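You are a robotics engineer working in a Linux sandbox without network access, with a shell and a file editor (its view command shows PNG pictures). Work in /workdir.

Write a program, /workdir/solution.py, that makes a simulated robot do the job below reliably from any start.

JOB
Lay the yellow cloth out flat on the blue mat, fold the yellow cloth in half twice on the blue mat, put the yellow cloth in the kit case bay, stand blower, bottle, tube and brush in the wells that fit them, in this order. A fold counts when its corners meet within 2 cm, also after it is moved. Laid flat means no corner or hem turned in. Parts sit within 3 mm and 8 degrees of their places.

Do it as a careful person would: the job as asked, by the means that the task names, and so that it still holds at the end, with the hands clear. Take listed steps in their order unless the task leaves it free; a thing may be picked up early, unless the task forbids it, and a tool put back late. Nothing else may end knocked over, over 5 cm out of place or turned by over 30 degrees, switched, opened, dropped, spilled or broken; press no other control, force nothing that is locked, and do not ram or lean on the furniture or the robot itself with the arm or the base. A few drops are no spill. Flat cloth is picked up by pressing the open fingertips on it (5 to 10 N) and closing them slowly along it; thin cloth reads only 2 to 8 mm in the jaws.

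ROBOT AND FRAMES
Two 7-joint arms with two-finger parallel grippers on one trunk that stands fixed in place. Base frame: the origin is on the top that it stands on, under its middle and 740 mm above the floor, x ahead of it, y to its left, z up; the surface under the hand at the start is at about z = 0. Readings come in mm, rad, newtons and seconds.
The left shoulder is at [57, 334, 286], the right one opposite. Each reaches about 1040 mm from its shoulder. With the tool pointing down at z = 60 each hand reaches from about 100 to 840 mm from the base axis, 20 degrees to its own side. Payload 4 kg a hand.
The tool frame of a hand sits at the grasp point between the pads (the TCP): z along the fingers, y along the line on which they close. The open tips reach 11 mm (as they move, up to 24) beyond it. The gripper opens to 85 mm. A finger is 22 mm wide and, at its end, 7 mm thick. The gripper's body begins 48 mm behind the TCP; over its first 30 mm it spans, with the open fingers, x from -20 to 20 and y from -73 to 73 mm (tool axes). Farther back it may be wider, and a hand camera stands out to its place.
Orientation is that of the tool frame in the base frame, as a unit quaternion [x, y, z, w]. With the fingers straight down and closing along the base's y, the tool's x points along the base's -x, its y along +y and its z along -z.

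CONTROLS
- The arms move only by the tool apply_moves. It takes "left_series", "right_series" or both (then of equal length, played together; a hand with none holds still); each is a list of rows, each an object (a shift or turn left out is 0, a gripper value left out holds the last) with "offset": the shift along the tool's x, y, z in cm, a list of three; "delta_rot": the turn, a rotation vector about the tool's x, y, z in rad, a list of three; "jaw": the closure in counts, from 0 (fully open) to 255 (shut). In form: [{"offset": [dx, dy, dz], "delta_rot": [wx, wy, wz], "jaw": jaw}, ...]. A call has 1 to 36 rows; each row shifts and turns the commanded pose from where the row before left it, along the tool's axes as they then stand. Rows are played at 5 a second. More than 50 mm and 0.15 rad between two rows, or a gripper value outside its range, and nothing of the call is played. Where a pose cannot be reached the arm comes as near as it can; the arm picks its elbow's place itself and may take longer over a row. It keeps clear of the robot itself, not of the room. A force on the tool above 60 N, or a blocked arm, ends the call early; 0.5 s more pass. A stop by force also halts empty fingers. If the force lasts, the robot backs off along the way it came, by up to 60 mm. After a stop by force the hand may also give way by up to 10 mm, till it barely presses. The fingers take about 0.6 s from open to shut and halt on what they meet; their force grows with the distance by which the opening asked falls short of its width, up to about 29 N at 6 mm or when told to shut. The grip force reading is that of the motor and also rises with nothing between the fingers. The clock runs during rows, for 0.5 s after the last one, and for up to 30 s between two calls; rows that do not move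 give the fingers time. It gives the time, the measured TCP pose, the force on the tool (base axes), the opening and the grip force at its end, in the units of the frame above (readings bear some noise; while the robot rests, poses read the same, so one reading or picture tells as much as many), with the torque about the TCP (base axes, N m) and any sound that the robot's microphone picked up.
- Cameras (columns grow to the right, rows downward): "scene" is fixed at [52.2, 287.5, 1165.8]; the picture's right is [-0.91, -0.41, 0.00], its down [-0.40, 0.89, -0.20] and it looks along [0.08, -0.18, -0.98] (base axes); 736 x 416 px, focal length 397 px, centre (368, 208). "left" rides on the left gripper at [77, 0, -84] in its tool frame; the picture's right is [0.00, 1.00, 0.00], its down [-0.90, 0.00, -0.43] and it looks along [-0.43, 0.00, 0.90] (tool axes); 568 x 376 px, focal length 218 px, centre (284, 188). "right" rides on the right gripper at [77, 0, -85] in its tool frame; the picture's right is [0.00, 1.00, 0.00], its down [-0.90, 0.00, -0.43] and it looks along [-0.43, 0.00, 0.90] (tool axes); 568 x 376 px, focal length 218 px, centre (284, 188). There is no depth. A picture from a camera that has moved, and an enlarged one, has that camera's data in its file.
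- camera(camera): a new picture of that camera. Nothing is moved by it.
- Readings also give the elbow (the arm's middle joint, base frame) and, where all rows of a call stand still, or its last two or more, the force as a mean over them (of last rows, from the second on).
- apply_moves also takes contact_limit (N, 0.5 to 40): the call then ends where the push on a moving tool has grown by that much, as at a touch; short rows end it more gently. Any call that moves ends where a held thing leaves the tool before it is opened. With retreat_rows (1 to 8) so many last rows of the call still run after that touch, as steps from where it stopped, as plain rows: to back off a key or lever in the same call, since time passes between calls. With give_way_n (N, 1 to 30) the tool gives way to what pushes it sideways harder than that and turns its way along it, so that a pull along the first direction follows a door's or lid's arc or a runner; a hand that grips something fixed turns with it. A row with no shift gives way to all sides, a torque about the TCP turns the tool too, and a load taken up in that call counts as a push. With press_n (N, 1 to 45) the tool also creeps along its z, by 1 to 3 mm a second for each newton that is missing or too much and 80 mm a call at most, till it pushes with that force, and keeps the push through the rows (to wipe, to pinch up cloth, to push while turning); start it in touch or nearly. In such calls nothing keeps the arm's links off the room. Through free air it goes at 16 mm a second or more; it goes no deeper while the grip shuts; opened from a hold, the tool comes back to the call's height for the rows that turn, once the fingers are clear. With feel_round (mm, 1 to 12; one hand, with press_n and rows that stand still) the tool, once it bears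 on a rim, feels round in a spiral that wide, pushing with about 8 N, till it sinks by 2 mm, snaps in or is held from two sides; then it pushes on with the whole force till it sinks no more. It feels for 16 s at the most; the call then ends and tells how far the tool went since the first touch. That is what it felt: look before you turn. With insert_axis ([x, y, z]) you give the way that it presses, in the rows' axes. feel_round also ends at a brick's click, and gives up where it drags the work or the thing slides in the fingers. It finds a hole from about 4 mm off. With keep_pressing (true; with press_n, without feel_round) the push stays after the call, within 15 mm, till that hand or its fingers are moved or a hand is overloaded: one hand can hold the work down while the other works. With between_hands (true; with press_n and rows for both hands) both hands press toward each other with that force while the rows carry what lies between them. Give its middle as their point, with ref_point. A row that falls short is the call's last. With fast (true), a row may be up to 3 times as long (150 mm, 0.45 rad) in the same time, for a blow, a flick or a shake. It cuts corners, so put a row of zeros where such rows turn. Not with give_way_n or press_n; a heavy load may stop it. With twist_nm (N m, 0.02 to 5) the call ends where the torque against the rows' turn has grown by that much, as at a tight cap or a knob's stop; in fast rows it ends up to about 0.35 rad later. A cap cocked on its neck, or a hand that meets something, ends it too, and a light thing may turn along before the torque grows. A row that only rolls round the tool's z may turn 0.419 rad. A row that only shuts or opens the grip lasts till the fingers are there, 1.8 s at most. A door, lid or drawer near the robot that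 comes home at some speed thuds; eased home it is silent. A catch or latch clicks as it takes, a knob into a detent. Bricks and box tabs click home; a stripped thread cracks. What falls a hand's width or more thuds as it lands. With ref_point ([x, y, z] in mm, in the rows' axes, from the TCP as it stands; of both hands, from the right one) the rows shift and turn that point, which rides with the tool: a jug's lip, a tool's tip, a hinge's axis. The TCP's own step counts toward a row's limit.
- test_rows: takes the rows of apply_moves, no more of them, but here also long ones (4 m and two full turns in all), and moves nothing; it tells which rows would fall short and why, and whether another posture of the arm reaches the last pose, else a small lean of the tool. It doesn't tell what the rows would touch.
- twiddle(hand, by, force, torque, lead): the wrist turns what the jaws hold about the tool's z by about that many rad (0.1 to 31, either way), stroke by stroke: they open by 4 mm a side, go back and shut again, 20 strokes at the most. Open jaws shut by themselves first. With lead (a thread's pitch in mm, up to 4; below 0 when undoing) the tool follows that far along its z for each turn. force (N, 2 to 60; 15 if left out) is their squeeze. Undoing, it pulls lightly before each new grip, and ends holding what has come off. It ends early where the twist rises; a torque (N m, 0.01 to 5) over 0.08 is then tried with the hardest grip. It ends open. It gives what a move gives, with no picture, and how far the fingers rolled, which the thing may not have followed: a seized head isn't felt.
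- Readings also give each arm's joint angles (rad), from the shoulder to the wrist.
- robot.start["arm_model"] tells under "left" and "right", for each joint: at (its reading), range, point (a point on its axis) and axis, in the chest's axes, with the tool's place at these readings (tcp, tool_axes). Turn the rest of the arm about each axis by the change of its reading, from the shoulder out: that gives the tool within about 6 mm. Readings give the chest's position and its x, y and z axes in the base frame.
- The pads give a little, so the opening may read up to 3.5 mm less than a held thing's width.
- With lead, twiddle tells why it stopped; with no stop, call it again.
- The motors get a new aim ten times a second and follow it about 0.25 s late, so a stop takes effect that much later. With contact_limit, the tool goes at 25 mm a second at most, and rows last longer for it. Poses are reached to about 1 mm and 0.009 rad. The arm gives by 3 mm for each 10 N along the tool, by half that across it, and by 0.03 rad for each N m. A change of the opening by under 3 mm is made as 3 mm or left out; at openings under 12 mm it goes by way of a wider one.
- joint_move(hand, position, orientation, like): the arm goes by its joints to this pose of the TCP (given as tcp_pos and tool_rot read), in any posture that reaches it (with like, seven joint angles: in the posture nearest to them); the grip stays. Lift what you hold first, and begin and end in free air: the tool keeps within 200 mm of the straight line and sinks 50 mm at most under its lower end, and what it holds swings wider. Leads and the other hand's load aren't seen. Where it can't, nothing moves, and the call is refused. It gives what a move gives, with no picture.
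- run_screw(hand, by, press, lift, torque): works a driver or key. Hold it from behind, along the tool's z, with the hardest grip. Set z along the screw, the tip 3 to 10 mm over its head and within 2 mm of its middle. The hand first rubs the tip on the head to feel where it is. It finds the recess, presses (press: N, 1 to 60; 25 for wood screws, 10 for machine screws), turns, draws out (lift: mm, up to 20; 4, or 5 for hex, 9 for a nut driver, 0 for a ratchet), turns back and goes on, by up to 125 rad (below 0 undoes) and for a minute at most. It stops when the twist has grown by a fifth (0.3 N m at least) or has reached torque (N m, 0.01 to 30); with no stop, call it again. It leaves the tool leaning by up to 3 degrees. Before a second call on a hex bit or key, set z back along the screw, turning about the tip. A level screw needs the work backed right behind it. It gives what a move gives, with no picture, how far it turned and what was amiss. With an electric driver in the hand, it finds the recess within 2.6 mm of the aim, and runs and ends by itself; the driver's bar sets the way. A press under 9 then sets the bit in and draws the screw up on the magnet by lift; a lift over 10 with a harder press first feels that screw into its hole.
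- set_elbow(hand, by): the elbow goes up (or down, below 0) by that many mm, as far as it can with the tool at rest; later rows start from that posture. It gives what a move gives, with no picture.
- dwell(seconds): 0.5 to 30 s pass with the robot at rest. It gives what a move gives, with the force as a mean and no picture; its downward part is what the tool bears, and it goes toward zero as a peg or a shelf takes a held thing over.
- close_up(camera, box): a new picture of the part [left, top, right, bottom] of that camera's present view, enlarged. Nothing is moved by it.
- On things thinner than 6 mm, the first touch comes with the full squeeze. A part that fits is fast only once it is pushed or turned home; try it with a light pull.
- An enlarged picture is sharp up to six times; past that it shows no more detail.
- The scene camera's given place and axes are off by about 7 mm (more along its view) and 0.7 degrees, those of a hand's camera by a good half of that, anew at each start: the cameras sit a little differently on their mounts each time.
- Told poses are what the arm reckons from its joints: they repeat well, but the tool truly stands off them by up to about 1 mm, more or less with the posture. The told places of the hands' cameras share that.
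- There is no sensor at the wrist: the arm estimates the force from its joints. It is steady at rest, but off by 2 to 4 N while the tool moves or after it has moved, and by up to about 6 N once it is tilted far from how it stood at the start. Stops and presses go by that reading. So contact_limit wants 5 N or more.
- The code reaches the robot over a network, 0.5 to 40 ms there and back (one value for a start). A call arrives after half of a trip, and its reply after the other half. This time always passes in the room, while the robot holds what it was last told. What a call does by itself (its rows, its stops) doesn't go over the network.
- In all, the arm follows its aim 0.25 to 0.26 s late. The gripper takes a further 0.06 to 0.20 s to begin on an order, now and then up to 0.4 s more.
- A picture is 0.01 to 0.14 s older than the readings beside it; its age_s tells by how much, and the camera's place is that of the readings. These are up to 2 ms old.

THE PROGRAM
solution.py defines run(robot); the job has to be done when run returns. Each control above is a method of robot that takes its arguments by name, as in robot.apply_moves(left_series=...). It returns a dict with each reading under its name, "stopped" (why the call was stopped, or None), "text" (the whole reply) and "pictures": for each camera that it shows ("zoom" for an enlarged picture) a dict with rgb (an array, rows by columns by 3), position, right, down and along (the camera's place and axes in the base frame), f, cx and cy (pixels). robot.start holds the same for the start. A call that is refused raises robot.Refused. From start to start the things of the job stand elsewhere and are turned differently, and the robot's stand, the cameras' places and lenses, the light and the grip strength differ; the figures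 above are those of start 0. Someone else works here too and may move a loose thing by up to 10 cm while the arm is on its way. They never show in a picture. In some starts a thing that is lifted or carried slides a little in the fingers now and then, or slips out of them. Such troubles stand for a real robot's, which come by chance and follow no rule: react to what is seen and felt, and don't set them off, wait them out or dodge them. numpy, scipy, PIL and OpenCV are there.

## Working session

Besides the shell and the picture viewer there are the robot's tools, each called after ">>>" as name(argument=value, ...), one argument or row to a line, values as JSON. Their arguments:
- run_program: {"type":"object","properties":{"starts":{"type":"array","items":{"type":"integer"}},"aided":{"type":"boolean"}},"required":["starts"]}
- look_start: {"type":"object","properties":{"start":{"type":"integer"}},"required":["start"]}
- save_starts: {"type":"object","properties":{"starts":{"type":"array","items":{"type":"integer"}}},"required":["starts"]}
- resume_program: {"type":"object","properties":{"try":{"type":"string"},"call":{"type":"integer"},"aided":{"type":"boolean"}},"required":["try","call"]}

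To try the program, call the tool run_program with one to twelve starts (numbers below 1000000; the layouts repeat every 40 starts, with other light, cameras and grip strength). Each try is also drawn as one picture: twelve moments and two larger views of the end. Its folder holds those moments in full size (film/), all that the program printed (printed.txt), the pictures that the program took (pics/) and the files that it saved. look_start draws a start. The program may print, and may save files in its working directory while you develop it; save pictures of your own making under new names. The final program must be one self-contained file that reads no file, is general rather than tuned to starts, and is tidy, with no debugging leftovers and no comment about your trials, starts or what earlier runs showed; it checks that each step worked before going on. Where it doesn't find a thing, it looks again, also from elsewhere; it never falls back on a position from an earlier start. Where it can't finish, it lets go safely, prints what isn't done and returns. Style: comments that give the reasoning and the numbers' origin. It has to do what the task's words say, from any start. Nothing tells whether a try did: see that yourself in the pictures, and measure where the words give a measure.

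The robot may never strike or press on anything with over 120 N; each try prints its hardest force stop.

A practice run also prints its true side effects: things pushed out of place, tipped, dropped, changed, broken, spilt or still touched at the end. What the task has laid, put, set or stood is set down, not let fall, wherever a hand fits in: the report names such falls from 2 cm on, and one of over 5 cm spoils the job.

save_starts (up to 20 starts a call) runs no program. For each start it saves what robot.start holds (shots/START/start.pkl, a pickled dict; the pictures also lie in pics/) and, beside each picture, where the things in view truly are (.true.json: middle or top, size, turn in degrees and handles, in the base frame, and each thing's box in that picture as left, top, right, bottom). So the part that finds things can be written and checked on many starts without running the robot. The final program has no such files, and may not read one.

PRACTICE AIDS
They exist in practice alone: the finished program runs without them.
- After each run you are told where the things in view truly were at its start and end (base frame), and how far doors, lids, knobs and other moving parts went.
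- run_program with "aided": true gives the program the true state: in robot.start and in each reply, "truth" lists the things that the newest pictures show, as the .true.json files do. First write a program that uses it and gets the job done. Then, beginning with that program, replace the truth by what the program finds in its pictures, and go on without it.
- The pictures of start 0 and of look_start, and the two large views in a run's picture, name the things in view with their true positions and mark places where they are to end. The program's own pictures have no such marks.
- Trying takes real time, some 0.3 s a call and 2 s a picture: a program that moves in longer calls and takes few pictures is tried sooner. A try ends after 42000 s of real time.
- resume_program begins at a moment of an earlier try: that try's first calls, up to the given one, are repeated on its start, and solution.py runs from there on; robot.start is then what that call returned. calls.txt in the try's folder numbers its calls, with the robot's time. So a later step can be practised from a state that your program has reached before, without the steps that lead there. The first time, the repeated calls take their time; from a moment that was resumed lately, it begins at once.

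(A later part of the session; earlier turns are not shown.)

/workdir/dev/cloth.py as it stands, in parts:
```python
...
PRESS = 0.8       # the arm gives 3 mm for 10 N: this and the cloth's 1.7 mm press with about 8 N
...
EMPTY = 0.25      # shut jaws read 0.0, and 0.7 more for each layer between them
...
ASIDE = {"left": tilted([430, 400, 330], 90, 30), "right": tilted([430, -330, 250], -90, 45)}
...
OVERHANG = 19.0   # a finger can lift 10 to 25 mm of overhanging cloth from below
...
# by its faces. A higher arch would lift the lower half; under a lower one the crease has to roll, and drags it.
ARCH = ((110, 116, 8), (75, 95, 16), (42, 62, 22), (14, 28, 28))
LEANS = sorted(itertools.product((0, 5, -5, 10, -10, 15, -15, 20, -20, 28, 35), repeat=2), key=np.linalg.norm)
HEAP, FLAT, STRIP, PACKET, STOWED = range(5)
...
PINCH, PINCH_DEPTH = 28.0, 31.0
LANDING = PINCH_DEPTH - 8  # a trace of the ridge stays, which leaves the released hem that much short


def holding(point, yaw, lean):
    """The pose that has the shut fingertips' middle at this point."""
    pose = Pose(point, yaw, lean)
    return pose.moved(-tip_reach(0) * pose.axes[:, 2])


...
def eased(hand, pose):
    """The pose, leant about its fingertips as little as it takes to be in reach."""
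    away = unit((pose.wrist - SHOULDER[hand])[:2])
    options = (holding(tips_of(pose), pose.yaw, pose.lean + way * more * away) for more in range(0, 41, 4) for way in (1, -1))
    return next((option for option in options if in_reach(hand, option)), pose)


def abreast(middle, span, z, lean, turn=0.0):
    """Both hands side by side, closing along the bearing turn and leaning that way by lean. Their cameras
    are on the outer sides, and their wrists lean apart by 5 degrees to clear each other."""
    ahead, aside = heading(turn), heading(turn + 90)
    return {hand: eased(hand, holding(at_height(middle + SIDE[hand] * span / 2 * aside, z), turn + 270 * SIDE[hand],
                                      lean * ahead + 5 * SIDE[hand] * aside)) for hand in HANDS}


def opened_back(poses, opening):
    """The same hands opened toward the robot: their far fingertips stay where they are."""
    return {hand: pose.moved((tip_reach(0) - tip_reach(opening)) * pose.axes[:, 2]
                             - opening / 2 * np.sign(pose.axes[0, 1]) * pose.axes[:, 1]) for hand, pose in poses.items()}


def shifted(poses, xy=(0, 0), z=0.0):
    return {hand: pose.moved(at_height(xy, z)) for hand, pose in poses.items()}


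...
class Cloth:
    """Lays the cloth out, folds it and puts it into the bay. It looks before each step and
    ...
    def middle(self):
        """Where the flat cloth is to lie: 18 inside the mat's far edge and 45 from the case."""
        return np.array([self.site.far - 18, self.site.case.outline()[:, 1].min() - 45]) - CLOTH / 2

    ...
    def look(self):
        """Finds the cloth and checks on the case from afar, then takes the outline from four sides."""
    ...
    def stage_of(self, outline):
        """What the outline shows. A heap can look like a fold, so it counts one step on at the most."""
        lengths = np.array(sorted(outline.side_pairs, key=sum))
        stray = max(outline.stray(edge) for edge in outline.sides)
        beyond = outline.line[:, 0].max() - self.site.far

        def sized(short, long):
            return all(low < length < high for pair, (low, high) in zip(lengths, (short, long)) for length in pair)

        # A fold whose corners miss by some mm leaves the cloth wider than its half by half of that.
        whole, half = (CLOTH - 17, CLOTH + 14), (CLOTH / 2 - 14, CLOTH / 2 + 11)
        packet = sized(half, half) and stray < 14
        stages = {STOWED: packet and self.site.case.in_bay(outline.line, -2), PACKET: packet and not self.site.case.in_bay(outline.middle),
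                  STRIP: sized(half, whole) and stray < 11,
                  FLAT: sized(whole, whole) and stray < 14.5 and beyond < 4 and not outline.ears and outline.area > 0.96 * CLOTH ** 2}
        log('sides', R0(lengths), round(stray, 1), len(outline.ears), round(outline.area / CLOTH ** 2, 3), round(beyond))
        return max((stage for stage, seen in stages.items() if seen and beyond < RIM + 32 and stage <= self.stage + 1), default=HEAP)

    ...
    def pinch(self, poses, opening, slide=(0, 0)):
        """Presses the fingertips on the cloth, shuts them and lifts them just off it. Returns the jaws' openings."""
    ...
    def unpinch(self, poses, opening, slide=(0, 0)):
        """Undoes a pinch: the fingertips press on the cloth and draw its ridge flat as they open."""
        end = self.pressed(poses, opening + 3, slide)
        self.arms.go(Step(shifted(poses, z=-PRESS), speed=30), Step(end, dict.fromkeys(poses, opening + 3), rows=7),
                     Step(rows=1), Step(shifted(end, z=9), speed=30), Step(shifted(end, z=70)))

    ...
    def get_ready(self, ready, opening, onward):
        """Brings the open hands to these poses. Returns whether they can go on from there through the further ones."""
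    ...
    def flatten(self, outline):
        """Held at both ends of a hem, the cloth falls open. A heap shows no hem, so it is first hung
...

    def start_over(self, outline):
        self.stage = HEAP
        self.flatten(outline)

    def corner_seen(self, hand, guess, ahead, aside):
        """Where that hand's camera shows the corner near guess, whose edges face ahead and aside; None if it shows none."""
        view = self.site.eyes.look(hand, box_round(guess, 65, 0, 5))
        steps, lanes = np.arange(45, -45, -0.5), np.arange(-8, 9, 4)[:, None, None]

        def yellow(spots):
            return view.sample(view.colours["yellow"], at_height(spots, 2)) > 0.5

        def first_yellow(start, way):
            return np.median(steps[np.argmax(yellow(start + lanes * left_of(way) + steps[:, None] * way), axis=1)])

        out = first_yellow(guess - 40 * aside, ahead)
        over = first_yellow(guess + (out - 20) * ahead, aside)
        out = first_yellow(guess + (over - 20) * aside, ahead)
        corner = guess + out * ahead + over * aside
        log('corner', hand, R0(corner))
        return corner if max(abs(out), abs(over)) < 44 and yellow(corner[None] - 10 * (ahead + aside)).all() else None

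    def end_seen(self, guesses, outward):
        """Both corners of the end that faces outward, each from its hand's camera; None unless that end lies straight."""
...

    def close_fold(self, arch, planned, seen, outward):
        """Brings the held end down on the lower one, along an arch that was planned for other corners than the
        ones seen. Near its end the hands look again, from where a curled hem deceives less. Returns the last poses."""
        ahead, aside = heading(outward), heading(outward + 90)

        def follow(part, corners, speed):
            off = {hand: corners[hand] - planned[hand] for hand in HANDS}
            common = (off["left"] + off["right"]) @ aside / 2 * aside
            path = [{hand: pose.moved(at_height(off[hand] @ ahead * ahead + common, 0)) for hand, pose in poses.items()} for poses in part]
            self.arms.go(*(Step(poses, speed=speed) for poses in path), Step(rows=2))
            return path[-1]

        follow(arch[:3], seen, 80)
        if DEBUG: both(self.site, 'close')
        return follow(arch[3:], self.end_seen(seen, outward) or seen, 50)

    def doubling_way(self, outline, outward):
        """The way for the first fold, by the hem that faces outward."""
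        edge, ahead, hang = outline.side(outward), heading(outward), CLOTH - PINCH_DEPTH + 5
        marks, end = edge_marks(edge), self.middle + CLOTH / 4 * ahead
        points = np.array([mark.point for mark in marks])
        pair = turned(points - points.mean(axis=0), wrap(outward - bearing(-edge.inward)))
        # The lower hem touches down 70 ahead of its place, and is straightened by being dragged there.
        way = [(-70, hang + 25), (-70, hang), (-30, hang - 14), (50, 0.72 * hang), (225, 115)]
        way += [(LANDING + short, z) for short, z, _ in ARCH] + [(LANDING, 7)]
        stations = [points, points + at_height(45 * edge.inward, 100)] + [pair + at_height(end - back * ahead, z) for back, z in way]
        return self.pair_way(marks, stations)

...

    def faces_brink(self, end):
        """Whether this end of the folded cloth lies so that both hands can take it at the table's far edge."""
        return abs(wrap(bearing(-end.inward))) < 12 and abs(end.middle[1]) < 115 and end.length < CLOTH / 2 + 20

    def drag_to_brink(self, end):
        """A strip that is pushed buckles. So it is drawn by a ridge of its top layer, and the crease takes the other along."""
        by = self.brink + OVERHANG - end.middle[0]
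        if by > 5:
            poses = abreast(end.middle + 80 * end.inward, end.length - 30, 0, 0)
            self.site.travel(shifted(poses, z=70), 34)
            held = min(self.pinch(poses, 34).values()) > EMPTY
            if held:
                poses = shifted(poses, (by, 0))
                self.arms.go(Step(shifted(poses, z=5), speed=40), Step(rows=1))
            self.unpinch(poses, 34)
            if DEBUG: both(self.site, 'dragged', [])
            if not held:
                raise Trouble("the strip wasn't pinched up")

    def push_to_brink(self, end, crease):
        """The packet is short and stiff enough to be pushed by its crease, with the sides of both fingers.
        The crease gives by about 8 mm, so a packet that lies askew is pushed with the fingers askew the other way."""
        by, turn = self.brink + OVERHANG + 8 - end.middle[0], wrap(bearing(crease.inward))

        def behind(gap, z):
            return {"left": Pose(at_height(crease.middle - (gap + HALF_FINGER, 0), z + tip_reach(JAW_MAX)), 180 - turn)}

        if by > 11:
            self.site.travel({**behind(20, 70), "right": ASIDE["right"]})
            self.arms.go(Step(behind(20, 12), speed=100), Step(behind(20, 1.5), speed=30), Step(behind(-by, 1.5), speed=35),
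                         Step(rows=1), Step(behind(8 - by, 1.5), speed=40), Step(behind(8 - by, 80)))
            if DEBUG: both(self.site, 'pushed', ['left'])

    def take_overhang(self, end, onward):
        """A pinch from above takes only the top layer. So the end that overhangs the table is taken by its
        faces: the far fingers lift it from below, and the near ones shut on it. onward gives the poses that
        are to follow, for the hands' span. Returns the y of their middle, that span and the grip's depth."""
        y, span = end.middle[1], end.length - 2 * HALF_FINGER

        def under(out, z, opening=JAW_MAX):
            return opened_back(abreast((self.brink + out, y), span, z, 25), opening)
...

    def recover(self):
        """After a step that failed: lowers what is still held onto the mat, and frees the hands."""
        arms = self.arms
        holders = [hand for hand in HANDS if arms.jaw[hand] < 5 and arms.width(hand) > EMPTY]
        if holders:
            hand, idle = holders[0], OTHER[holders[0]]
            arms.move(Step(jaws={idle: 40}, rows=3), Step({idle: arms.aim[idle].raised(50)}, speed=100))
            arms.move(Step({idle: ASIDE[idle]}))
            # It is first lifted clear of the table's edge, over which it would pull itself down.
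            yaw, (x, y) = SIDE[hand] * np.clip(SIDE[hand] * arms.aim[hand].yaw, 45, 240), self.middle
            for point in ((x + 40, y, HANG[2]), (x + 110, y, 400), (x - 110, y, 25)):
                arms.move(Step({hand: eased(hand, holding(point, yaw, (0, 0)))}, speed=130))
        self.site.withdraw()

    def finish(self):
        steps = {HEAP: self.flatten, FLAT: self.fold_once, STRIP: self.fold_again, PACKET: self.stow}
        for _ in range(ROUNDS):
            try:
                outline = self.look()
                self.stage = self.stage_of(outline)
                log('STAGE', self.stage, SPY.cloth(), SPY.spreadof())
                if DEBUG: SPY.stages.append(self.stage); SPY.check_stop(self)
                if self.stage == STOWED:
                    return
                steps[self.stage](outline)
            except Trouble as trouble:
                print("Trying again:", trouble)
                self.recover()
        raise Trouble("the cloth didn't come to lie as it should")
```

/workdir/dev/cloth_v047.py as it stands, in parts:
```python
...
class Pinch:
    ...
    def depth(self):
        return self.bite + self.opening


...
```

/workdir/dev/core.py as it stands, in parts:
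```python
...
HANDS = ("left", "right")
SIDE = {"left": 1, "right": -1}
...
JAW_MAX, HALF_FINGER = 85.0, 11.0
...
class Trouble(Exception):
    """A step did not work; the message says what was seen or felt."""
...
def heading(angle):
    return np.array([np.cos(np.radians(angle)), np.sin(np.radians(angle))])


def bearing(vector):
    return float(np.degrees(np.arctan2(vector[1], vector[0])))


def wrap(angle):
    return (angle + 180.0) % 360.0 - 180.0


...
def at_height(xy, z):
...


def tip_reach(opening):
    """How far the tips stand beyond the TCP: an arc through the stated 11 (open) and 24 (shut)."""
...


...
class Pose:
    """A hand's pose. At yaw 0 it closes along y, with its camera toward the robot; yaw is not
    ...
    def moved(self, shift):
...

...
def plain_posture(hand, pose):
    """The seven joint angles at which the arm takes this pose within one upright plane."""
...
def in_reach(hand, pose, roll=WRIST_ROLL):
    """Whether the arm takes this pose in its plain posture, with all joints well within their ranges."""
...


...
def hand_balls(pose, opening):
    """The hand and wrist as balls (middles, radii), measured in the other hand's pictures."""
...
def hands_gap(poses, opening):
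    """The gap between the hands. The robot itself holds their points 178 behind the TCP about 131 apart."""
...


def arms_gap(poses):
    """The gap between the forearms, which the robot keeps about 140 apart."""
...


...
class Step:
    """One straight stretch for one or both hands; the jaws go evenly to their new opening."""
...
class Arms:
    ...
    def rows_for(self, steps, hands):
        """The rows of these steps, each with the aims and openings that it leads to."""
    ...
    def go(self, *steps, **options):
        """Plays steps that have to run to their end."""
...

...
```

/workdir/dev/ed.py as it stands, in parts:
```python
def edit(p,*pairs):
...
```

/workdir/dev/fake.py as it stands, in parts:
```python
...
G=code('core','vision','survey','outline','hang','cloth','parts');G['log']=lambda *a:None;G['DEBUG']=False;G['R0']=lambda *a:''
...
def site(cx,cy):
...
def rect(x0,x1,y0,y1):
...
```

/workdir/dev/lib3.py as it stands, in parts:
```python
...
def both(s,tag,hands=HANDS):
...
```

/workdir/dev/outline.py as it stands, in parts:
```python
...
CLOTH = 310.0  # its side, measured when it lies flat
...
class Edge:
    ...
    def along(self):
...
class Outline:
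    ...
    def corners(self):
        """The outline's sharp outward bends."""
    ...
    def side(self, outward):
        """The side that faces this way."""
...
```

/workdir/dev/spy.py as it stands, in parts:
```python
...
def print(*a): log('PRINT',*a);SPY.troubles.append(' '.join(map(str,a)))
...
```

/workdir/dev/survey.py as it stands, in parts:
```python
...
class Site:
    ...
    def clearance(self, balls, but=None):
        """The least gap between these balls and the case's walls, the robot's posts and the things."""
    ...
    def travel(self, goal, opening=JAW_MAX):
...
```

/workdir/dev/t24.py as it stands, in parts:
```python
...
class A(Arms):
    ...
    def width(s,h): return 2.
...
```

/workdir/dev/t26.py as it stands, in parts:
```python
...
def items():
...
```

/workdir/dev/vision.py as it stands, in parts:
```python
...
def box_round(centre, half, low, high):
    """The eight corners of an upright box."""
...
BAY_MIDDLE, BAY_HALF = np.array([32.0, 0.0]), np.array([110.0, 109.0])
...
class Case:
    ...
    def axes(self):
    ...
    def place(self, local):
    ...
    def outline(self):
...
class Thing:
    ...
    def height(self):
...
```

```bash
cd /workdir/dev; cp cloth.py cloth_v056.py; cat ed.py; python3 - <<'E'
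src=open('cloth.py').read()
a=src.index("    def doubling_way(self");b=src.index("    def recover(self)")
new='''    def faces_brink(self, end):
        """Whether this end of the cloth lies so that both hands can take it at the table's far edge."""
        return abs(wrap(bearing(-end.inward))) < 12 and end.middle[1] > -130 and end.end[1] < self.middle[1] + CLOTH / 2 + 25

    def squared(self, end, inside, span, z, more=0.0):
        """The hands' poses this far inside an end, and where they are once it overhangs the table squarely."""
        return (abreast(end.middle + inside * end.inward, span, z, 0, wrap(bearing(-end.inward))),
                abreast((self.brink + OVERHANG + more - inside, end.middle[1]), span, z, 0))

    def slide_to_brink(self, end):
        """One layer follows the fingertips that press on it, since they have more friction than the mat."""
        start, there = self.squared(end, 44, end.length - 50, -PRESS, 1)
        self.site.travel(shifted(start, z=70), 0)
        self.arms.go(Step(shifted(start, z=13), speed=120), Step(start, speed=30), Step(rows=1), Step(there, speed=30),
                     Step(rows=1), Step(shifted(there, z=9), speed=30), Step(shifted(there, z=70)))
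        if DEBUG: both(self.site, 'slid', [])

    def drag_to_brink(self, end):
        """A strip buckles when it is pushed lengthwise. So it is drawn by a ridge of its top layer, and the crease takes the other along."""
        start, there = self.squared(end, 80, end.length - 30, 0)
        self.site.travel(shifted(start, z=70), 34)
        held = min(self.pinch(start, 34).values()) > EMPTY
        if held:
            self.arms.go(Step(shifted(there, z=5), speed=40), Step(rows=1))
        self.unpinch(there if held else start, 34)
        if DEBUG: both(self.site, 'dragged', [])
        if not held:
            raise Trouble("the strip wasn't pinched up")

    def push_to_brink(self, end, crease):
        """Half the cloth's length is short enough to be pushed by its crease, with the sides of the open fingers.
        The crease gives by about 8 mm, so a packet that lies askew is pushed with the fingers askew the other way."""
        by, turn = self.brink + OVERHANG + 8 - end.middle[0], wrap(bearing(-end.inward))
        places = {"left": 100, "right": -100} if crease.length > NARROW else {"left": 0}

        def behind(gap, z, turn):
            return {hand: Pose(at_height(crease.middle - (gap + HALF_FINGER, 0) + aside * heading(turn + 90), z + tip_reach(JAW_MAX)),
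                               180 * SIDE[hand] + turn) for hand, aside in places.items()}

        lie, last = wrap(bearing(crease.inward)), wrap(bearing(crease.inward)) - 1.5 * turn
        self.site.travel({"right": ASIDE["right"], **behind(20, 70, lie)})
        self.arms.go(Step(behind(20, 12, lie), speed=100), Step(behind(20, 1.5, lie), speed=30), Step(behind(-by, 1.5, last), speed=35),
                     Step(rows=1), Step(behind(8 - by, 1.5, last), speed=40), Step(behind(8 - by, 80, last)))
        if DEBUG: both(self.site, 'pushed', ['left'])

    def short_of_brink(self, end):
        return min(end.start[0], end.end[0]) < self.brink + 11

    def take_overhang(self, end, onward):
        """A pinch from above takes only the top layer, and leaves the hem bent. So the end that overhangs the table is
        taken by its faces: the far fingers lift it from below, and the near ones shut on it. onward gives the poses
        that are to follow, for the hands' span. Returns the y of their middle, that span and each grip's depth."""
        y, span = end.middle[1], end.length - 2 * HALF_FINGER

        def under(out, z, opening=JAW_MAX):
            return opened_back(abreast((self.brink + out, y), span, z, 25), opening)

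        if not self.get_ready(under(32, 70), JAW_MAX, [under(32, -25), under(4, -8)] + onward(span)):
            raise Trouble("the hands can't carry the cloth from the table's edge")
        seen = self.end_seen({hand: np.array([self.brink + OVERHANG, y + SIDE[hand] * end.length / 2]) for hand in HANDS}, 0)
        if DEBUG: both(self.site, 'ready')
        if seen is None or min(corner[0] for corner in seen.values()) < self.brink + 9:
            raise Trouble("the cloth's end doesn't overhang the table")
        y, span = (seen["left"][1] + seen["right"][1]) / 2, seen["left"][1] - seen["right"][1] - 2 * HALF_FINGER
        # A stiff crease would slip back under the far fingertip, so that one stays below the table's
        # top till the near one is just over the cloth; then the near one keeps its height.
        rise = np.sin(np.radians(25))
        shutting = [Step(under(3, 5 - rise * min(opening, 30), opening), dict.fromkeys(HANDS, opening))
                    for opening in (70, 55, 42, 30, 24, 18, 13, 8, 4, 0)]
        self.arms.go(Step(under(32, -25), speed=90), Step(under(14, -25), speed=40), Step(under(4, -8), speed=30),
                     Step(rows=1), *shutting, Step(rows=2))
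        if DEBUG: both(self.site, 'shut', [])
        if min(self.arms.width(hand) for hand in HANDS) < EMPTY:
            self.arms.go(Step(under(3, 5, 30), dict.fromkeys(HANDS, 30), rows=3), Step(under(38, 5, 30), speed=40), Step(under(38, 70, 30)))
            raise Trouble("the cloth's end wasn't taken by its faces")
        return y, span - 2, {hand: seen[hand][0] - self.brink + 7 for hand in HANDS}  # the far finger draws some in as it rises

    def land(self, span, depths, home, seen, turn=0, way=1):
        """Brings the held end down on the lower one, whose corners were seen. Near the end of the arch the hands look
        again, from where a curled hem deceives less. The outer fingers then lie between the halves, and are drawn out level."""
        outward = turn + 90 * (1 - way)
        ahead, aside = heading(outward), heading(turn + 90)

        def follow(stations, corners, speed):
            across = ((corners["left"] + corners["right"]) / 2 - home) @ aside * aside
            path = [{hand: pose.moved(at_height(((corners[hand] - home) @ ahead - depths[hand]) * ahead, 0))
                     for hand, pose in abreast(home + across - short * ahead, span, z, way * lean, turn).items()} for short, z, lean in stations]
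            self.arms.go(*(Step(poses, speed=speed) for poses in path), Step(rows=2))
            return path[-1]

        follow(ARCH[:3], seen, 80)
        if DEBUG: both(self.site, 'close')
        poses = opened_back(follow(ARCH[3:], self.end_seen(seen, outward) or seen, 50), 18, ahead)
        if DEBUG: both(self.site, 'landed', [])
        out = max(depths.values()) + 3
        self.arms.go(Step(poses, dict.fromkeys(HANDS, 18), rows=3), Step(rows=1), Step(shifted(poses, out * ahead), speed=35),
                     Step(shifted(poses, (out + 20) * ahead, 30), speed=60), Step(shifted(poses, (out + 20) * ahead, 70)))

    def fold(self, outline):
        """The cloth is hung from its far end, beyond the table, and drawn in over the edge like a tablecloth,
        which keeps the lower end straight. Then the held end comes back onto that one."""
        end = outline.side(0)
        home = np.array([self.site.far - 16, self.middle[1] if end.length > NARROW else 0.0])

        def hauling(span):
            way = ((20, 305, 0), (55, 315, 0), (55, 170, 0), (-10, 140, 0), (home[0] - self.brink - 235, 120, 0))
            return [abreast((self.brink + out, home[1]), span, z, lean) for out, z, lean in way]

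        if self.short_of_brink(end):
            (self.slide_to_brink if self.stage == FLAT else self.drag_to_brink)(end)
        if self.stage == FLAT and VARIANT == 'A':
            return self.fold_turning(end)
        y, span, depths = self.take_overhang(end, hauling)
        self.arms.go(Step(abreast((self.brink - 5, y), span, 60, 20), speed=80),
                     Step(abreast((self.brink - 10, (y + home[1]) / 2), span, 200, 5), speed=130))
        planned = {hand: home + (0, SIDE[hand] * (span / 2 + HALF_FINGER + 1)) for hand in HANDS}
        for _ in range(3):
            self.arms.go(*(Step(poses, speed=speed) for poses, speed in zip(hauling(span), (130, 130, 130, 110, 90))), Step(rows=3))
            if DEBUG: both(self.site, 'half')
            seen = self.end_seen(planned, 0)
            more = seen and max(corner[0] for corner in seen.values()) - home[0]
            if seen and more > 5:
                self.arms.go(Step(shifted(self.arms.aim, (-more, 0)), speed=60), Step(rows=2))
                seen = self.end_seen(planned, 0)
            if seen:
                return self.land(span, depths, home, seen)
        raise Trouble("the lower half didn't come to lie straight")

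    def fold_turning(self, end):
        home, hang = self.middle + (0, CLOTH / 4), CLOTH - 24

        def trailing(span):
            way = ((-70, hang + 25), (-70, hang), (-30, hang - 14), (50, 0.72 * hang), (235, 120))
            first = np.array([self.brink - 130, end.middle[1]])
            return ([abreast(first + share * (home + (0, 70) - first), span, hang + 28, 0, -90 * share) for share in np.linspace(0, 1, 7)]
                    + [abreast(home - (0, back), span, z, 0, -90) for back, z in way])

        y, span, depths = self.take_overhang(end, trailing)
        path = trailing(span)
        self.arms.go(Step(abreast((self.brink - 5, y), span, 60, 20), speed=80), Step(abreast((self.brink - 60, y), span, 200, 5), speed=130),
                     *(Step(poses, speed=130) for poses in path[:7]))
        planned = {hand: home + (SIDE[hand] * (span / 2 + HALF_FINGER + 1), 0) for hand in HANDS}
        for _ in range(3):
            self.arms.go(Step(path[7], speed=130), Step(rows=5))
            if DEBUG: both(self.site, 'hanging', [])
            self.arms.go(*(Step(poses, speed=120) for poses in path[8:]), Step(rows=3))
            if DEBUG: both(self.site, 'half')
            seen = self.end_seen(planned, 90)
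            if seen:
                return self.land(span, depths, home, seen, -90, -1)
        raise Trouble("the lower half didn't come to lie straight")

    def carry(self, outline, home, turn, way=1):
        """Takes the folded cloth by its free ends, which keeps its corners together, turns it and trails it
        down, crease first, till these ends are at home."""
        end, ahead, floor = outline.side(0), way * heading(turn), self.floor(home)
        grip = home - OVERHANG * ahead

        def laying(span):
            first, over = np.array([self.brink - 70, end.middle[1]]), grip - 140 * ahead
            return ([abreast(first + share * (over - first), span, 195, 0, share * turn) for share in np.linspace(0, 1, int(abs(turn) / 15) + 2)]
                    + [abreast(grip - back * ahead, span, z, way * lean, turn)
                       for back, z, lean in ((140, 151 + floor, 0), (95, 111 + floor, 4), (30, 38 + floor, 12), (0, 9 + floor, 15))])

        if self.short_of_brink(end):
            self.push_to_brink(end, outline.side(180))
        y, span, _ = self.take_overhang(end, laying)
        path = laying(span)
        self.arms.go(Step(abreast((self.brink - 5, y), span, 50, 20), speed=70), Step(abreast((self.brink - 30, y), span, 130, 8), speed=100),
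                     *(Step(poses, speed=120) for poses in path[:-4]), Step(rows=4),
                     *(Step(poses, speed=speed) for poses, speed in zip(path[-4:], (80, 90, 90, 50))), Step(rows=2))
        if DEBUG: both(self.site, 'laid', [])
        poses = shifted(path[-1], 9 * ahead, tip_reach(18) - tip_reach(0))
        self.arms.go(Step(poses, dict.fromkeys(HANDS, 18), rows=3), Step(rows=1), Step(shifted(poses, 12 * ahead, 6), speed=30),
                     Step({hand: eased(hand, pose) for hand, pose in shifted(poses, 22 * ahead, 70).items()}, speed=60))

    def advance(self, outline):
        """The next step for a cloth in this stage."""
        if self.stage == HEAP or not self.faces_brink(outline.side(0)):
            self.stage = HEAP
            self.flatten(outline)
        elif self.stage == PACKET:  # its crease comes 17 from the bay's near wall, which leaves the fingers room at the far one
            self.carry(outline, self.site.case.place(BAY_MIDDLE + (17 - BAY_HALF[0] + CLOTH / 2, 0)), self.site.case.turn)
        elif outline.side(90).length < NARROW:  # the strip is turned, so that one of its ends overhangs the table
            self.carry(outline, np.array([self.brink + OVERHANG - outline.side(0).length / 2, CLOTH / 4]), -90, -1)
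        else:
            self.fold(outline)

'''
src=src[:a]+new+src[b:]
a=src.index("    def close_fold(self");b=src.index("    def faces_brink(self")
src=src[:a]+src[b:]
a=src.index("    def start_over(self");b=src.index("    def corner_seen(self")
src=src[:a]+src[b:]
def rep(x,y):
    global src
    assert src.count(x)==1,x
    src=src.replace(x,y)
rep("        steps = {HEAP: self.flatten, FLAT: self.fold_once, STRIP: self.fold_again, PACKET: self.stow}\n","")
rep("steps[self.stage](outline)","self.advance(outline)")
rep("(14, 28, 28))\n","(14, 28, 28), (0, 12, 28))\nNARROW = 0.75 * CLOTH  # tells a folded side from a whole one\n")
rep("LANDING = PINCH_DEPTH - 8  # a trace of the ridge stays, which leaves the released hem that much short\n","")
rep('''    """Both hands side by side, closing along the bearing turn and leaning that way by lean. Their cameras
    are on the outer sides, and their wrists lean apart by 5 degrees to clear each other."""
    ahead, aside = heading(turn), heading(turn + 90)
    return {hand: eased(hand, holding(at_height(middle + SIDE[hand] * span / 2 * aside, z), turn + 270 * SIDE[hand],
                                      lean * ahead + 5 * SIDE[hand] * aside)) for hand in HANDS}''',
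'''    """Both hands side by side, closing along the bearing turn and leaning that way by lean. Close together, they have
    their cameras on the outer sides and lean apart. Else both cameras are on the left, which allows a quarter turn."""
    ahead, aside = heading(turn), heading(turn + 90)
    yaws, apart = ({"left": 270, "right": -270}, 5) if span < NARROW else ({"left": 270, "right": -90}, 0)
    return {hand: eased(hand, holding(at_height(middle + SIDE[hand] * span / 2 * aside, z), turn + yaws[hand],
                                      lean * ahead + apart * SIDE[hand] * aside)) for hand in HANDS}''')
rep('''def opened_back(poses, opening):
    """The same hands opened toward the robot: their far fingertips stay where they are."""''','''def opened_back(poses, opening, ahead=(1, 0)):
    """The same hands opened backward: the fingertips that are ahead stay where they are."""''')
rep("np.sign(pose.axes[0, 1])","np.sign(pose.axes[:2, 1] @ ahead)")
rep("stray < 14.5 and beyond < 4 and not outline.ears","stray < 14.5 and (beyond < 4 or self.stage == FLAT) and not outline.ears")
rep('''        view = self.site.eyes.look(hand, box_round(guess, 65, 0, 5))
        steps, lanes = np.arange(45, -45, -0.5), np.arange(-8, 9, 4)[:, None, None]''','''        view = self.site.eyes.look(hand, box_round(guess, 70, 0, 5))
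        steps, lanes = np.arange(50, -50, -0.5), np.arange(-8, 9, 4)[:, None, None]''')
rep("guess - 40 * aside, ahead)","guess - 55 * aside, ahead)")
rep("max(abs(out), abs(over)) < 44","max(abs(out), abs(over)) < 49")
open('cloth.py','w').write(src)
E
grep -n "def look" -A32 vision.py | head -90; grep -n "def sample" -B1 -A10 vision.py; grep -n "def clear_of_hand" -A12 vision.py;  grep -n "def clear_mat" -A40 parts.py
```

```text
def edit(p,*pairs):
    p='/workdir/dev/'+p+'.py';s=open(p).read()
    for a,b in pairs:
        if isinstance(a,tuple):
            i=s.index(a[0]);j=s.index(a[1],i) if a[1] else len(s);s=s[:i]+b+s[j:]
        else:
            assert a in s,(p,a);s=s.replace(a,b)
    open(p,'w').write(s)
98:    def look(self, camera, points=None):
99-        """A new picture; with points, enlarged to what it takes to show them."""
100-        if points is not None:
101-            whole = self.expected(camera)
102-            pixels = whole.project(np.reshape(points, (-1, 3)))
103-            low, high = (np.clip(bound, 0, whole.size) for bound in (pixels.min(axis=0), pixels.max(axis=0)))
104-            share = max(np.max((high - low) / whole.size), 1 / 6)  # no more detail past six times
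105-            if share < 0.9:
106-                half = share * whole.size / 2
107-                middle = np.clip((low + high) / 2, half, whole.size - half)
108-                box = [int(round(edge)) for edge in (*(middle - half), *(middle + half))]
109-                return self.view(camera, self.robot.close_up(camera=camera, box=box)["pictures"]["zoom"])
110-        view = self.view(camera, self.robot.camera(camera=camera)["pictures"][camera])
111-        if camera not in self.mat_hues and view.blue.mean() > 0.1:
112-            view.mat_hue = self.mat_hues[camera] = float(np.median(view.hsv[0][view.blue]))
113-        return view
114-
115-
116-def grid(low, high, pitch):
117-    """Points over a rectangle of the table, as rows along x by columns along y."""
118-    return np.stack(np.meshgrid(*(np.arange(a, b, pitch) for a, b in zip(low, high)), indexing="ij"), axis=-1)
119-
120-
121-def box_round(centre, half, low, high):
122-    """The eight corners of an upright box."""
123-    return np.array([at_height(centre[:2] + np.array(signs) * half, z)
124-                     for signs in itertools.product((-1, 1), repeat=2) for z in (low, high)])
125-
126-
127-# ---------------------------------------------------------------- the kit case and the mat
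128-
129-# Measured in rectified close-ups, from the case's middle, with x pointing from the wells to the bay.
130-CASE_HALF = np.array([148.0, 115.0])
33-
34:    def sample(self, layer, points):
35-        """A layer's values at a 2-D array of points in the room; 0 outside the picture."""
36-        pixels = (self.project(points) - 0.5).astype(np.float32)
37-        return cv2.remap(layer.astype(np.float32), pixels[..., 0], pixels[..., 1], cv2.INTER_LINEAR)
38-
39-    @cached_property
40-    def rgb(self):
41-        return cv2.GaussianBlur(self.picture["rgb"].astype(np.float32), (0, 0), 0.6)
42-
43-    @cached_property
44-    def whiteness(self):
28:    def clear_of_hand(self, points, gap=0.28):
29-        """Whether the fingers leave these points in sight. As slopes off the camera's axis, their
30-        tips begin 0.11 to 0.16 below it, and fully open they stand 0.28 to either side."""
31-        slopes = (self.project(points) - self.centre) / self.f
32-        return (slopes[..., 1] < 0.09) | (np.abs(slopes[..., 0]) < gap) & (slopes[..., 1] < 0.65)
33-
34-    def sample(self, layer, points):
35-        """A layer's values at a 2-D array of points in the room; 0 outside the picture."""
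36-        pixels = (self.project(points) - 0.5).astype(np.float32)
37-        return cv2.remap(layer.astype(np.float32), pixels[..., 0], pixels[..., 1], cv2.INTER_LINEAR)
38-
39-    @cached_property
40-    def rgb(self):
299:    def clear_mat(self, outline):
300-        """Stands the things that the cloth would sweep over aside: first the blower, which needs most room."""
301-        spots = grid(outline.line.min(axis=0), outline.line.max(axis=0) + 20, 20.0).reshape(-1, 2)
302-        middles = at_height(spots[outline.covers(spots)], 25)
303-        self.cloth = (middles, np.full(len(middles), 30.0))  # a heap is up to 55 high
304-        self.locate()
305-        troubles = 0
306-        while troubles < 6:
307-            in_the_way = [thing for thing in self.site.things.values() if not thing.upright
308-                          or thing.foot[1] + thing.radius > self.site.right + PARKED]
309-            if not in_the_way:
310-                self.cloth = None
311-                return
312-            in_the_way.sort(key=lambda thing: (thing.name != "blower", thing.foot[1]))
313-            try:
314-                self.park(in_the_way[troubles % len(in_the_way)].name)
315-            except Trouble as trouble:
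316-                print("Trying again:", trouble)
317-                troubles += 1
318-                self.recover()
319-                self.locate()
320-        raise Trouble("the mat couldn't be cleared for the cloth")
321-
322-    def before_well(self, hold):
323-        """A point over the bay from which the hand's camera sees the well beside the held thing, and the yaw
324-        at which the hand has most room from there down into the well. None if it has no reach or room."""
325-        case, options = self.site.case, []
326-        well = case.well(hold.name)
327-        for yaw, way in itertools.product(WELL_YAW + np.arange(-28, 29, 7), (0, -20, -40)):
328-            point = at_height(well + 60 * heading(case.turn + way), LEVELS[1])
329-            feet = [point, (point + at_height(well, point[2])) / 2] + [at_height(well, z) for z in (point[2], 20, CASE_FLOOR)]
330-            poses = [hold.standing_at(foot, yaw) for foot in feet]
331-            if in_reach(hold.hand, poses[0]) and in_reach(hold.hand, poses[-1]):
332-                room = min(gap_between(hand_balls(pose, GRIP_WIDTH[hold.name] + 14), balls)
333-                           for pose in poses for balls in self.site.others(hold.name))
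334-                if room > 4:
335-                    options.append((abs(yaw - WELL_YAW) / 7 - way / 20 - min(room, 12), point, yaw))
336-        return min(options, key=lambda option: option[0])[1:] if options else None
337-
338-    def well_grip(self, name):
339-        """A grip with which the right hand can take a standing thing to its well; None if there is none."""
```

```bash
cd /workdir/dev; python3 - <<'E'
from ed import edit
edit('cloth',("return abs(wrap(bearing(-end.inward))) < 12 and end.middle[1] > -130 and end.end[1] < self.middle[1] + CLOTH / 2 + 25",
"""right, left = np.array([end.start[1], end.end[1]]) - self.middle[1]
        return abs(wrap(bearing(-end.inward))) < 12 and right > -CLOTH / 2 - 45 and left < CLOTH / 2 + 25"""),
("lie, last = wrap(bearing(crease.inward)), wrap(bearing(crease.inward)) - 1.5 * turn","lie = wrap(bearing(crease.inward))\n        last = lie - 2 * turn / len(places)"))
E
cat > t24.py <<'E'
from fake import *
class O:
    def __init__(s,*a): s.R=rect(*a)
    def side(s,b): return s.R[int(b)%360]
class A(Arms):
    def __init__(s): s.aim={h:Pose([400,200*SIDE[h],380],90*SIDE[h]) for h in HANDS};s.jaw=dict.fromkeys(HANDS,85.);s.t=0;s.bad=0;s.gap=s.ag=99;s.ez=0
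    def move(s,*steps,**o):
        hands=[h for h in HANDS if any(h in {**(q.poses or {}),**(q.jaws or {})} for q in steps)];assert hands
        rows=s.rows_for(steps,hands);s.t+=.2*len(rows)+.5
        for r,aim,jaw in rows:
            b=[h for h in hands if not in_reach(h,aim[h],170)]
            if b and not s.bad: print('   BAD',b,aim[b[0]].pos.round(),round(aim[b[0]].yaw),aim[b[0]].lean.round(),plain_posture(b[0],aim[b[0]]).round())
            s.bad+=len(b);s.ag=min(s.ag,arms_gap(aim));s.gap=min(s.gap,hands_gap(aim,max(jaw.values())),*(SITE.clearance(hand_balls(aim[h],jaw[h])) for h in hands))
        _,s.aim,s.jaw=rows[-1]
    def pose(s,h): return s.aim[h]
    def width(s,h): return 2.
    def winding(s,h): return 0
    def can_follow(s,w): return True
E0=G['eased']
def ez(h,p):
    q=E0(h,p);SITE.arms.ez=max(SITE.arms.ez,np.linalg.norm(q.lean-p.lean));return q
G['eased']=ez
for cx,cy in((345,260),(345,360),(295,260),(295,360)):
    SITE=s=site(cx,cy);s.arms=A();s.eyes=types.SimpleNamespace(look=lambda *a:None);c=Cloth(s);m=c.middle
    c.corner_seen=lambda h,g,a,b:g+1.
    def go(n,stage,*r):
        c.stage=stage;c.advance(O(*r));a=s.arms
        print(' ',n,round(a.t),'bad',a.bad,'gap',round(a.gap),round(a.ag),'ez',round(a.ez),end=' |');a.t=a.bad=a.ez=0;a.gap=a.ag=99;a.aim={h:Pose([400,200*SIDE[h],380],70*SIDE[h]) for h in HANDS}
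    for v in 'AB':
        G['VARIANT']=v;go(v,FLAT,m[0]-155,m[0]+155,m[1]-155,m[1]+155)
    go('turn',STRIP,s.far-171,s.far-16,m[1]-155,m[1]+155)
    go('T2',STRIP,m[0]-155,m[0]+155,m[1]-77,m[1]+77)
    go('stow',PACKET,s.far-171,s.far-16,-77,77);print()
E
python3 t24.py
```

```text
  A 42 bad 0 gap 40 -3 ez 4 |  B 39 bad 0 gap 40 99 ez 0 |  turn 33 bad 0 gap 23 47 ez 0 |  T2 44 bad 0 gap 24 42 ez 4 |  stow 35 bad 0 gap 13 47 ez 0 |
  A 42 bad 0 gap 40 -51 ez 0 |  B 39 bad 0 gap 40 99 ez 0 |  turn 33 bad 0 gap 27 47 ez 0 |  T2 44 bad 0 gap 24 42 ez 4 |   BAD ['right'] [445. 290.  42.] -270 [ 10. -11.] [  52.   74.    0.   28.  -16.   76. -138.]
  stow 36 bad 1 gap 13 32 ez 8 |
  A 42 bad 0 gap 37 11 ez 8 |  B 39 bad 0 gap 40 99 ez 0 |  turn 33 bad 0 gap 23 60 ez 0 |  T2 44 bad 0 gap 24 42 ez 0 |  stow 35 bad 0 gap 13 47 ez 0 |
  A 42 bad 0 gap 40 -37 ez 0 |  B 39 bad 0 gap 40 99 ez 0 |  turn 33 bad 0 gap 27 60 ez 0 |  T2 44 bad 0 gap 24 42 ez 0 |  stow 36 bad 0 gap 13 25 ez 4 |
```

```bash
cd /workdir; cat dev/looks.py; cat pl; grep -vE "look o|unwind|shift|OFF|locate" runs/056_start22/log.txt | tr -d "'" | cut -c1-125 | sed -n 8,130p
```

```text
import sys,re,glob
def looks(run):
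    """(name of look, stage shown, previous stage) for each look"""
    out=[];name=None;prev=0
    for l in open(f'/workdir/runs/{run}/log.txt'):
        w=l.split()
        if len(w)>3 and w[2]=='look': name=w[3]
        if len(w)>3 and w[2]=='STAGE': out.append((name,int(w[3]),prev));prev=int(w[3])
    return out
if __name__=='__main__':
    for d in sorted(glob.glob(f'/workdir/runs/{sys.argv[1]}_start*')):
        for n,s,p in looks(d.split('/')[-1]):
            if eval(sys.argv[2]): print(f'{d}/{n}.png')
#!/bin/bash
# pl RUN_start [from-pattern] [width]
sed -n "/${2:-.}/,\$p" /workdir/runs/$1/log.txt | grep -vE "look o|locate|unwind" | tr -d "'" | sed 's/PRINT Trying again/T/' | cut -c1-${3:-130}
#71 71s stands bottle [-0.2,1.0] 0.83 err[1.8,1.8,0.0]
#75 75s pick tube right -90 15 [1.1,0.2,0.0] 0.94 err[1.5,1.0,0.0]
#77 79s grip 21.8 22.9
#80 87s hold 0.69 0.73 true err[0.9,1.3,-0.6]tilt1
#83 91s stands tube [0.9,0.5] 0.87 err[1.9,0.3,0.0]
#96 102s sides [[82,53],[277,225]] 21.8 2 0.164 -225
#96 102s STAGE 0 [[214,-73,1],[209,23,12],[309,171,1],[198,21,28]] top 65 open 0.17 
#96 102s corner [285,172,24] 30.0 [0,0] [24,167,174,255]
#99 114s pinch [8.1]
#101 117s    ! [stopped in row 2 (left hand): the held thing left the tool; the commanded pose is now the measured one]
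#101 117s PRINT Trying again: a move ended early: stopped in row 2 (left hand): the held thing left the tool; the commanded p
#115 127s sides [[98,66],[217,289]] 37.8 3 0.195 -185
#115 127s STAGE 0 [[172,-22,1],[217,53,11],[349,191,1],[221,87,10]] top 45 open 0.21 
#115 127s corner [198,21,24] 30.0 [0,0] [37,51,69,227]
#118 141s pinch [1.5]
#142 172s tips [[269,4],[323,3],[262,2],[263,2]]
#145 196s snatch 269 2.1 63 [388,19,224] -62 2.2
#146 200s level 246 [1.5, 2.2]
#161 219s sides [[187,27],[302,409]] 33.7 3 0.334 -175
#161 219s STAGE 0 [[164,154,1],[295,-69,1],[348,-198,1],[271,-68,2]] top 26 open 0.35 
#161 219s spread 160 faces -112 to 180
#165 227s way 47 [(158, 5), (-202, -10), (90, 0), (-270, -15)]
#168 231s pinch [2.2, 1.9]
#184 262s sides [[192,243],[297,316]] 19.4 2 0.673 -3
#184 262s STAGE 0 [[531,182,1],[318,112,1],[212,-29,1],[514,-2,1]] top 21 open 0.66 
#184 262s spread 300 faces -84 to 180
#188 269s way 21 [(186, 0), (6, 0), (90, -5), (-90, 0)]
#191 274s pinch [1.5, 1.9]
#207 305s sides [[301,314],[315,302]] 25.9 2 0.985 -10
#207 305s STAGE 0 [[519,-120,1],[506,184,12],[220,204,1],[243,-73,1]] top 12 open 0.95 
#207 305s sweep right [207,-107] 26
#210 312s sweep left [519,196] 12
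#227 332s sides [[302,314],[315,302]] 26.4 2 0.986 -10
#227 332s STAGE 0 [[519,-120,1],[514,191,13],[220,204,1],[243,-73,1]] top 13 open 0.95 
#227 332s spread 312 faces 0 to 0
#230 336s way 1 [(90, 0), (-90, 0), (90, 0), (-90, 0)]
#233 340s pinch [1.9, 1.9]
#248 362s sides [[310,307],[312,310]] 15.7 1 0.993 -25
#248 362s STAGE 0 [[498,-112,1],[498,187,10],[197,208,1],[221,-97,1]] top 13 open 0.96 
#248 362s sweep right [197,-104] 16
#263 377s sides [[309,309],[310,314]] 19.3 2 1.003 -63
#263 377s STAGE 0 [[465,-149,1],[459,156,12],[156,171,1],[187,-131,1]] top 13 open 0.97 
#263 377s spread 279 faces -93 to 180
#267 384s way 19 [(177, 0), (-3, 0), (90, -5), (-90, 0)]
#270 389s pinch [1.9, 1.5]
#271 394s    ! [stopped in row 26 (right hand): the held thing left the tool; the commanded pose is now the measured one]
#271 394s PRINT Trying again: a move ended early: stopped in row 26 (right hand): the held thing left the tool; the commanded
#291 427s sides [[115,249],[205,212]] 37.9 3 0.345 -43
#291 427s STAGE 0 [[339,33,1],[436,49,11],[355,104,10],[252,47,2]] top 58 open 0.36 
#291 427s corner [383,-16,24] 30.0 [0,0] [66,84,123,145]
#295 442s pinch [4.1]
#319 472s tips [[257,3],[236,2],[287,2],[221,2]]
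#322 496s snatch 257 3.8 8 [334,53,229] -62 1.9
#323 501s level 238 [1.9, 1.9]
#337 515s sides [[108,242],[274,289]] 60.3 2 0.4 -156
#337 515s STAGE 0 [[283,143,3],[377,101,1],[229,-130,7],[262,38,8]] top 38 open 0.4 
#337 515s spread 240 faces -40 to 0
#342 524s way 9 [(50, 0), (-130, 0), (90, 0), (-90, 0)]
#345 528s pinch [1.9, 1.9]
#360 550s sides [[249,315],[304,268]] 17.8 3 0.827 -13
#360 550s STAGE 0 [[201,167,8],[494,168,1],[521,-108,3],[263,-110,27]] top 27 open 0.81 
#360 550s spread 299 faces 91 to 180
#363 556s way 19 [(1, 0), (-179, 0), (90, -5), (-90, 0)]
#366 560s pinch [1.5, 0.0]
#367 564s spread 252 faces 0 to 0
#373 576s way 1 [(90, 0), (-90, 0), (90, 0), (-90, 0)]
#375 576s spread 222 faces -170 to 180
#378 582s way 17 [(100, -5), (-260, 0), (90, -5), (-270, 0)]
#379 582s corner [238,151,24] 30.0 [0,0] [47,249,262,384]
#382 599s pinch [1.9]
#407 632s tips [[282,5],[268,5],[259,4],[276,4]]
#409 656s snatch 282 2.7 77 [349,-17,214] -62 1.9
#410 660s level 258 [1.9, 1.9]
#425 677s sides [[195,286],[319,303]] 18.9 2 0.754 -75
#425 677s STAGE 0 [[239,200,12],[258,-65,3],[361,-186,1],[444,98,1]] top 24 open 0.73 
#425 677s spread 265 faces -21 to 0
#429 683s way 5 [(69, 0), (-111, 0), (90, 0), (-90, 0)]
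#432 688s pinch [1.9, 1.5]
#447 710s sides [[310,288],[310,298]] 14.1 0 0.943 -15
#447 710s STAGE 0 [[203,223,1],[226,-65,8],[510,-92,1],[485,214,1]] top 14 open 0.92 
#447 710s spread 303 faces 4 to 0
#450 714s way 2 [(94, 0), (-86, 0), (90, 0), (-90, 0)]
#453 719s pinch [1.5, 1.9]
#468 740s sides [[316,274],[310,311]] 14.0 0 0.948 -22
#468 740s STAGE 0 [[209,219,1],[214,-72,8],[505,-110,1],[471,196,1]] top 13 open 0.93 
#468 740s spread 303 faces 3 to 0
#471 744s way 1 [(93, 0), (-87, 0), (90, 0), (-90, 0)]
#474 748s pinch [3.7, 1.9]
#487 760s sides [[309,265],[310,313]] 13.4 0 0.924 -27
#487 760s STAGE 0 [[209,219,1],[214,-72,8],[501,-109,1],[464,194,1]] top 15 open 0.9 
#487 760s spread 305 faces 4 to 0
#490 763s way 2 [(94, 0), (-86, 0), (90, 0), (-90, 0)]
#493 768s pinch [1.5, 1.5]
#508 789s sides [[319,262],[311,317]] 14.0 2 0.937 -20
#508 789s STAGE 0 [[238,243,1],[215,-47,8],[504,-109,1],[471,190,1]] top 15 open 0.91 
#508 789s sweep right [199,-62] 14
#511 796s sweep left [499,204] 10
#526 812s sides [[321,274],[310,315]] 16.0 1 0.956 -50
#526 812s STAGE 0 [[198,217,1],[179,-74,8],[468,-131,1],[440,170,1]] top 15 open 0.93 
#526 812s spread 258 faces 80 to 0
#529 817s way 37 [(170, -15), (-10, 5), (90, 0), (-90, 0)]
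#532 822s pinch [1.9, 1.9]
#547 846s sides [[324,276],[304,311]] 16.3 3 0.947 -28
#547 846s STAGE 0 [[499,169,1],[212,147,8],[201,-149,1],[468,-85,1]] top 21 open 0.93 
#547 846s sweep right [194,162] 13
#550 854s sweep left [201,-162] 16
#553 863s sweep right [500,-105] 14
#568 880s sides [[320,286],[307,309]] 13.1 1 0.969 15
#568 880s STAGE 0 [[535,142,1],[240,119,10],[242,-182,1],[522,-125,2]] top 20 open 0.95 
#568 880s corner [260,-130,24] 30.0 [0,0] [55,250,262,387]
#571 900s pinch [1.9]
#595 930s tips [[295,7],[297,6],[277,5],[271,4]]
#597 954s snatch 295 4.6 56 [317,9,196] -62 1.9
#598 958s level 274 [1.9, 1.9]
#613 982s sides [[208,256],[312,189]] 28.1 3 0.551 -125
#613 982s STAGE 0 [[382,-131,1],[340,128,10],[252,206,15],[265,-52,23]] top 28 open 0.54 
```

```bash
cd /workdir; python3 mont.py pics/a.png 5 330 $(ls runs/056_start22/o??.png | tail -20)
```

```text
(no output)
```

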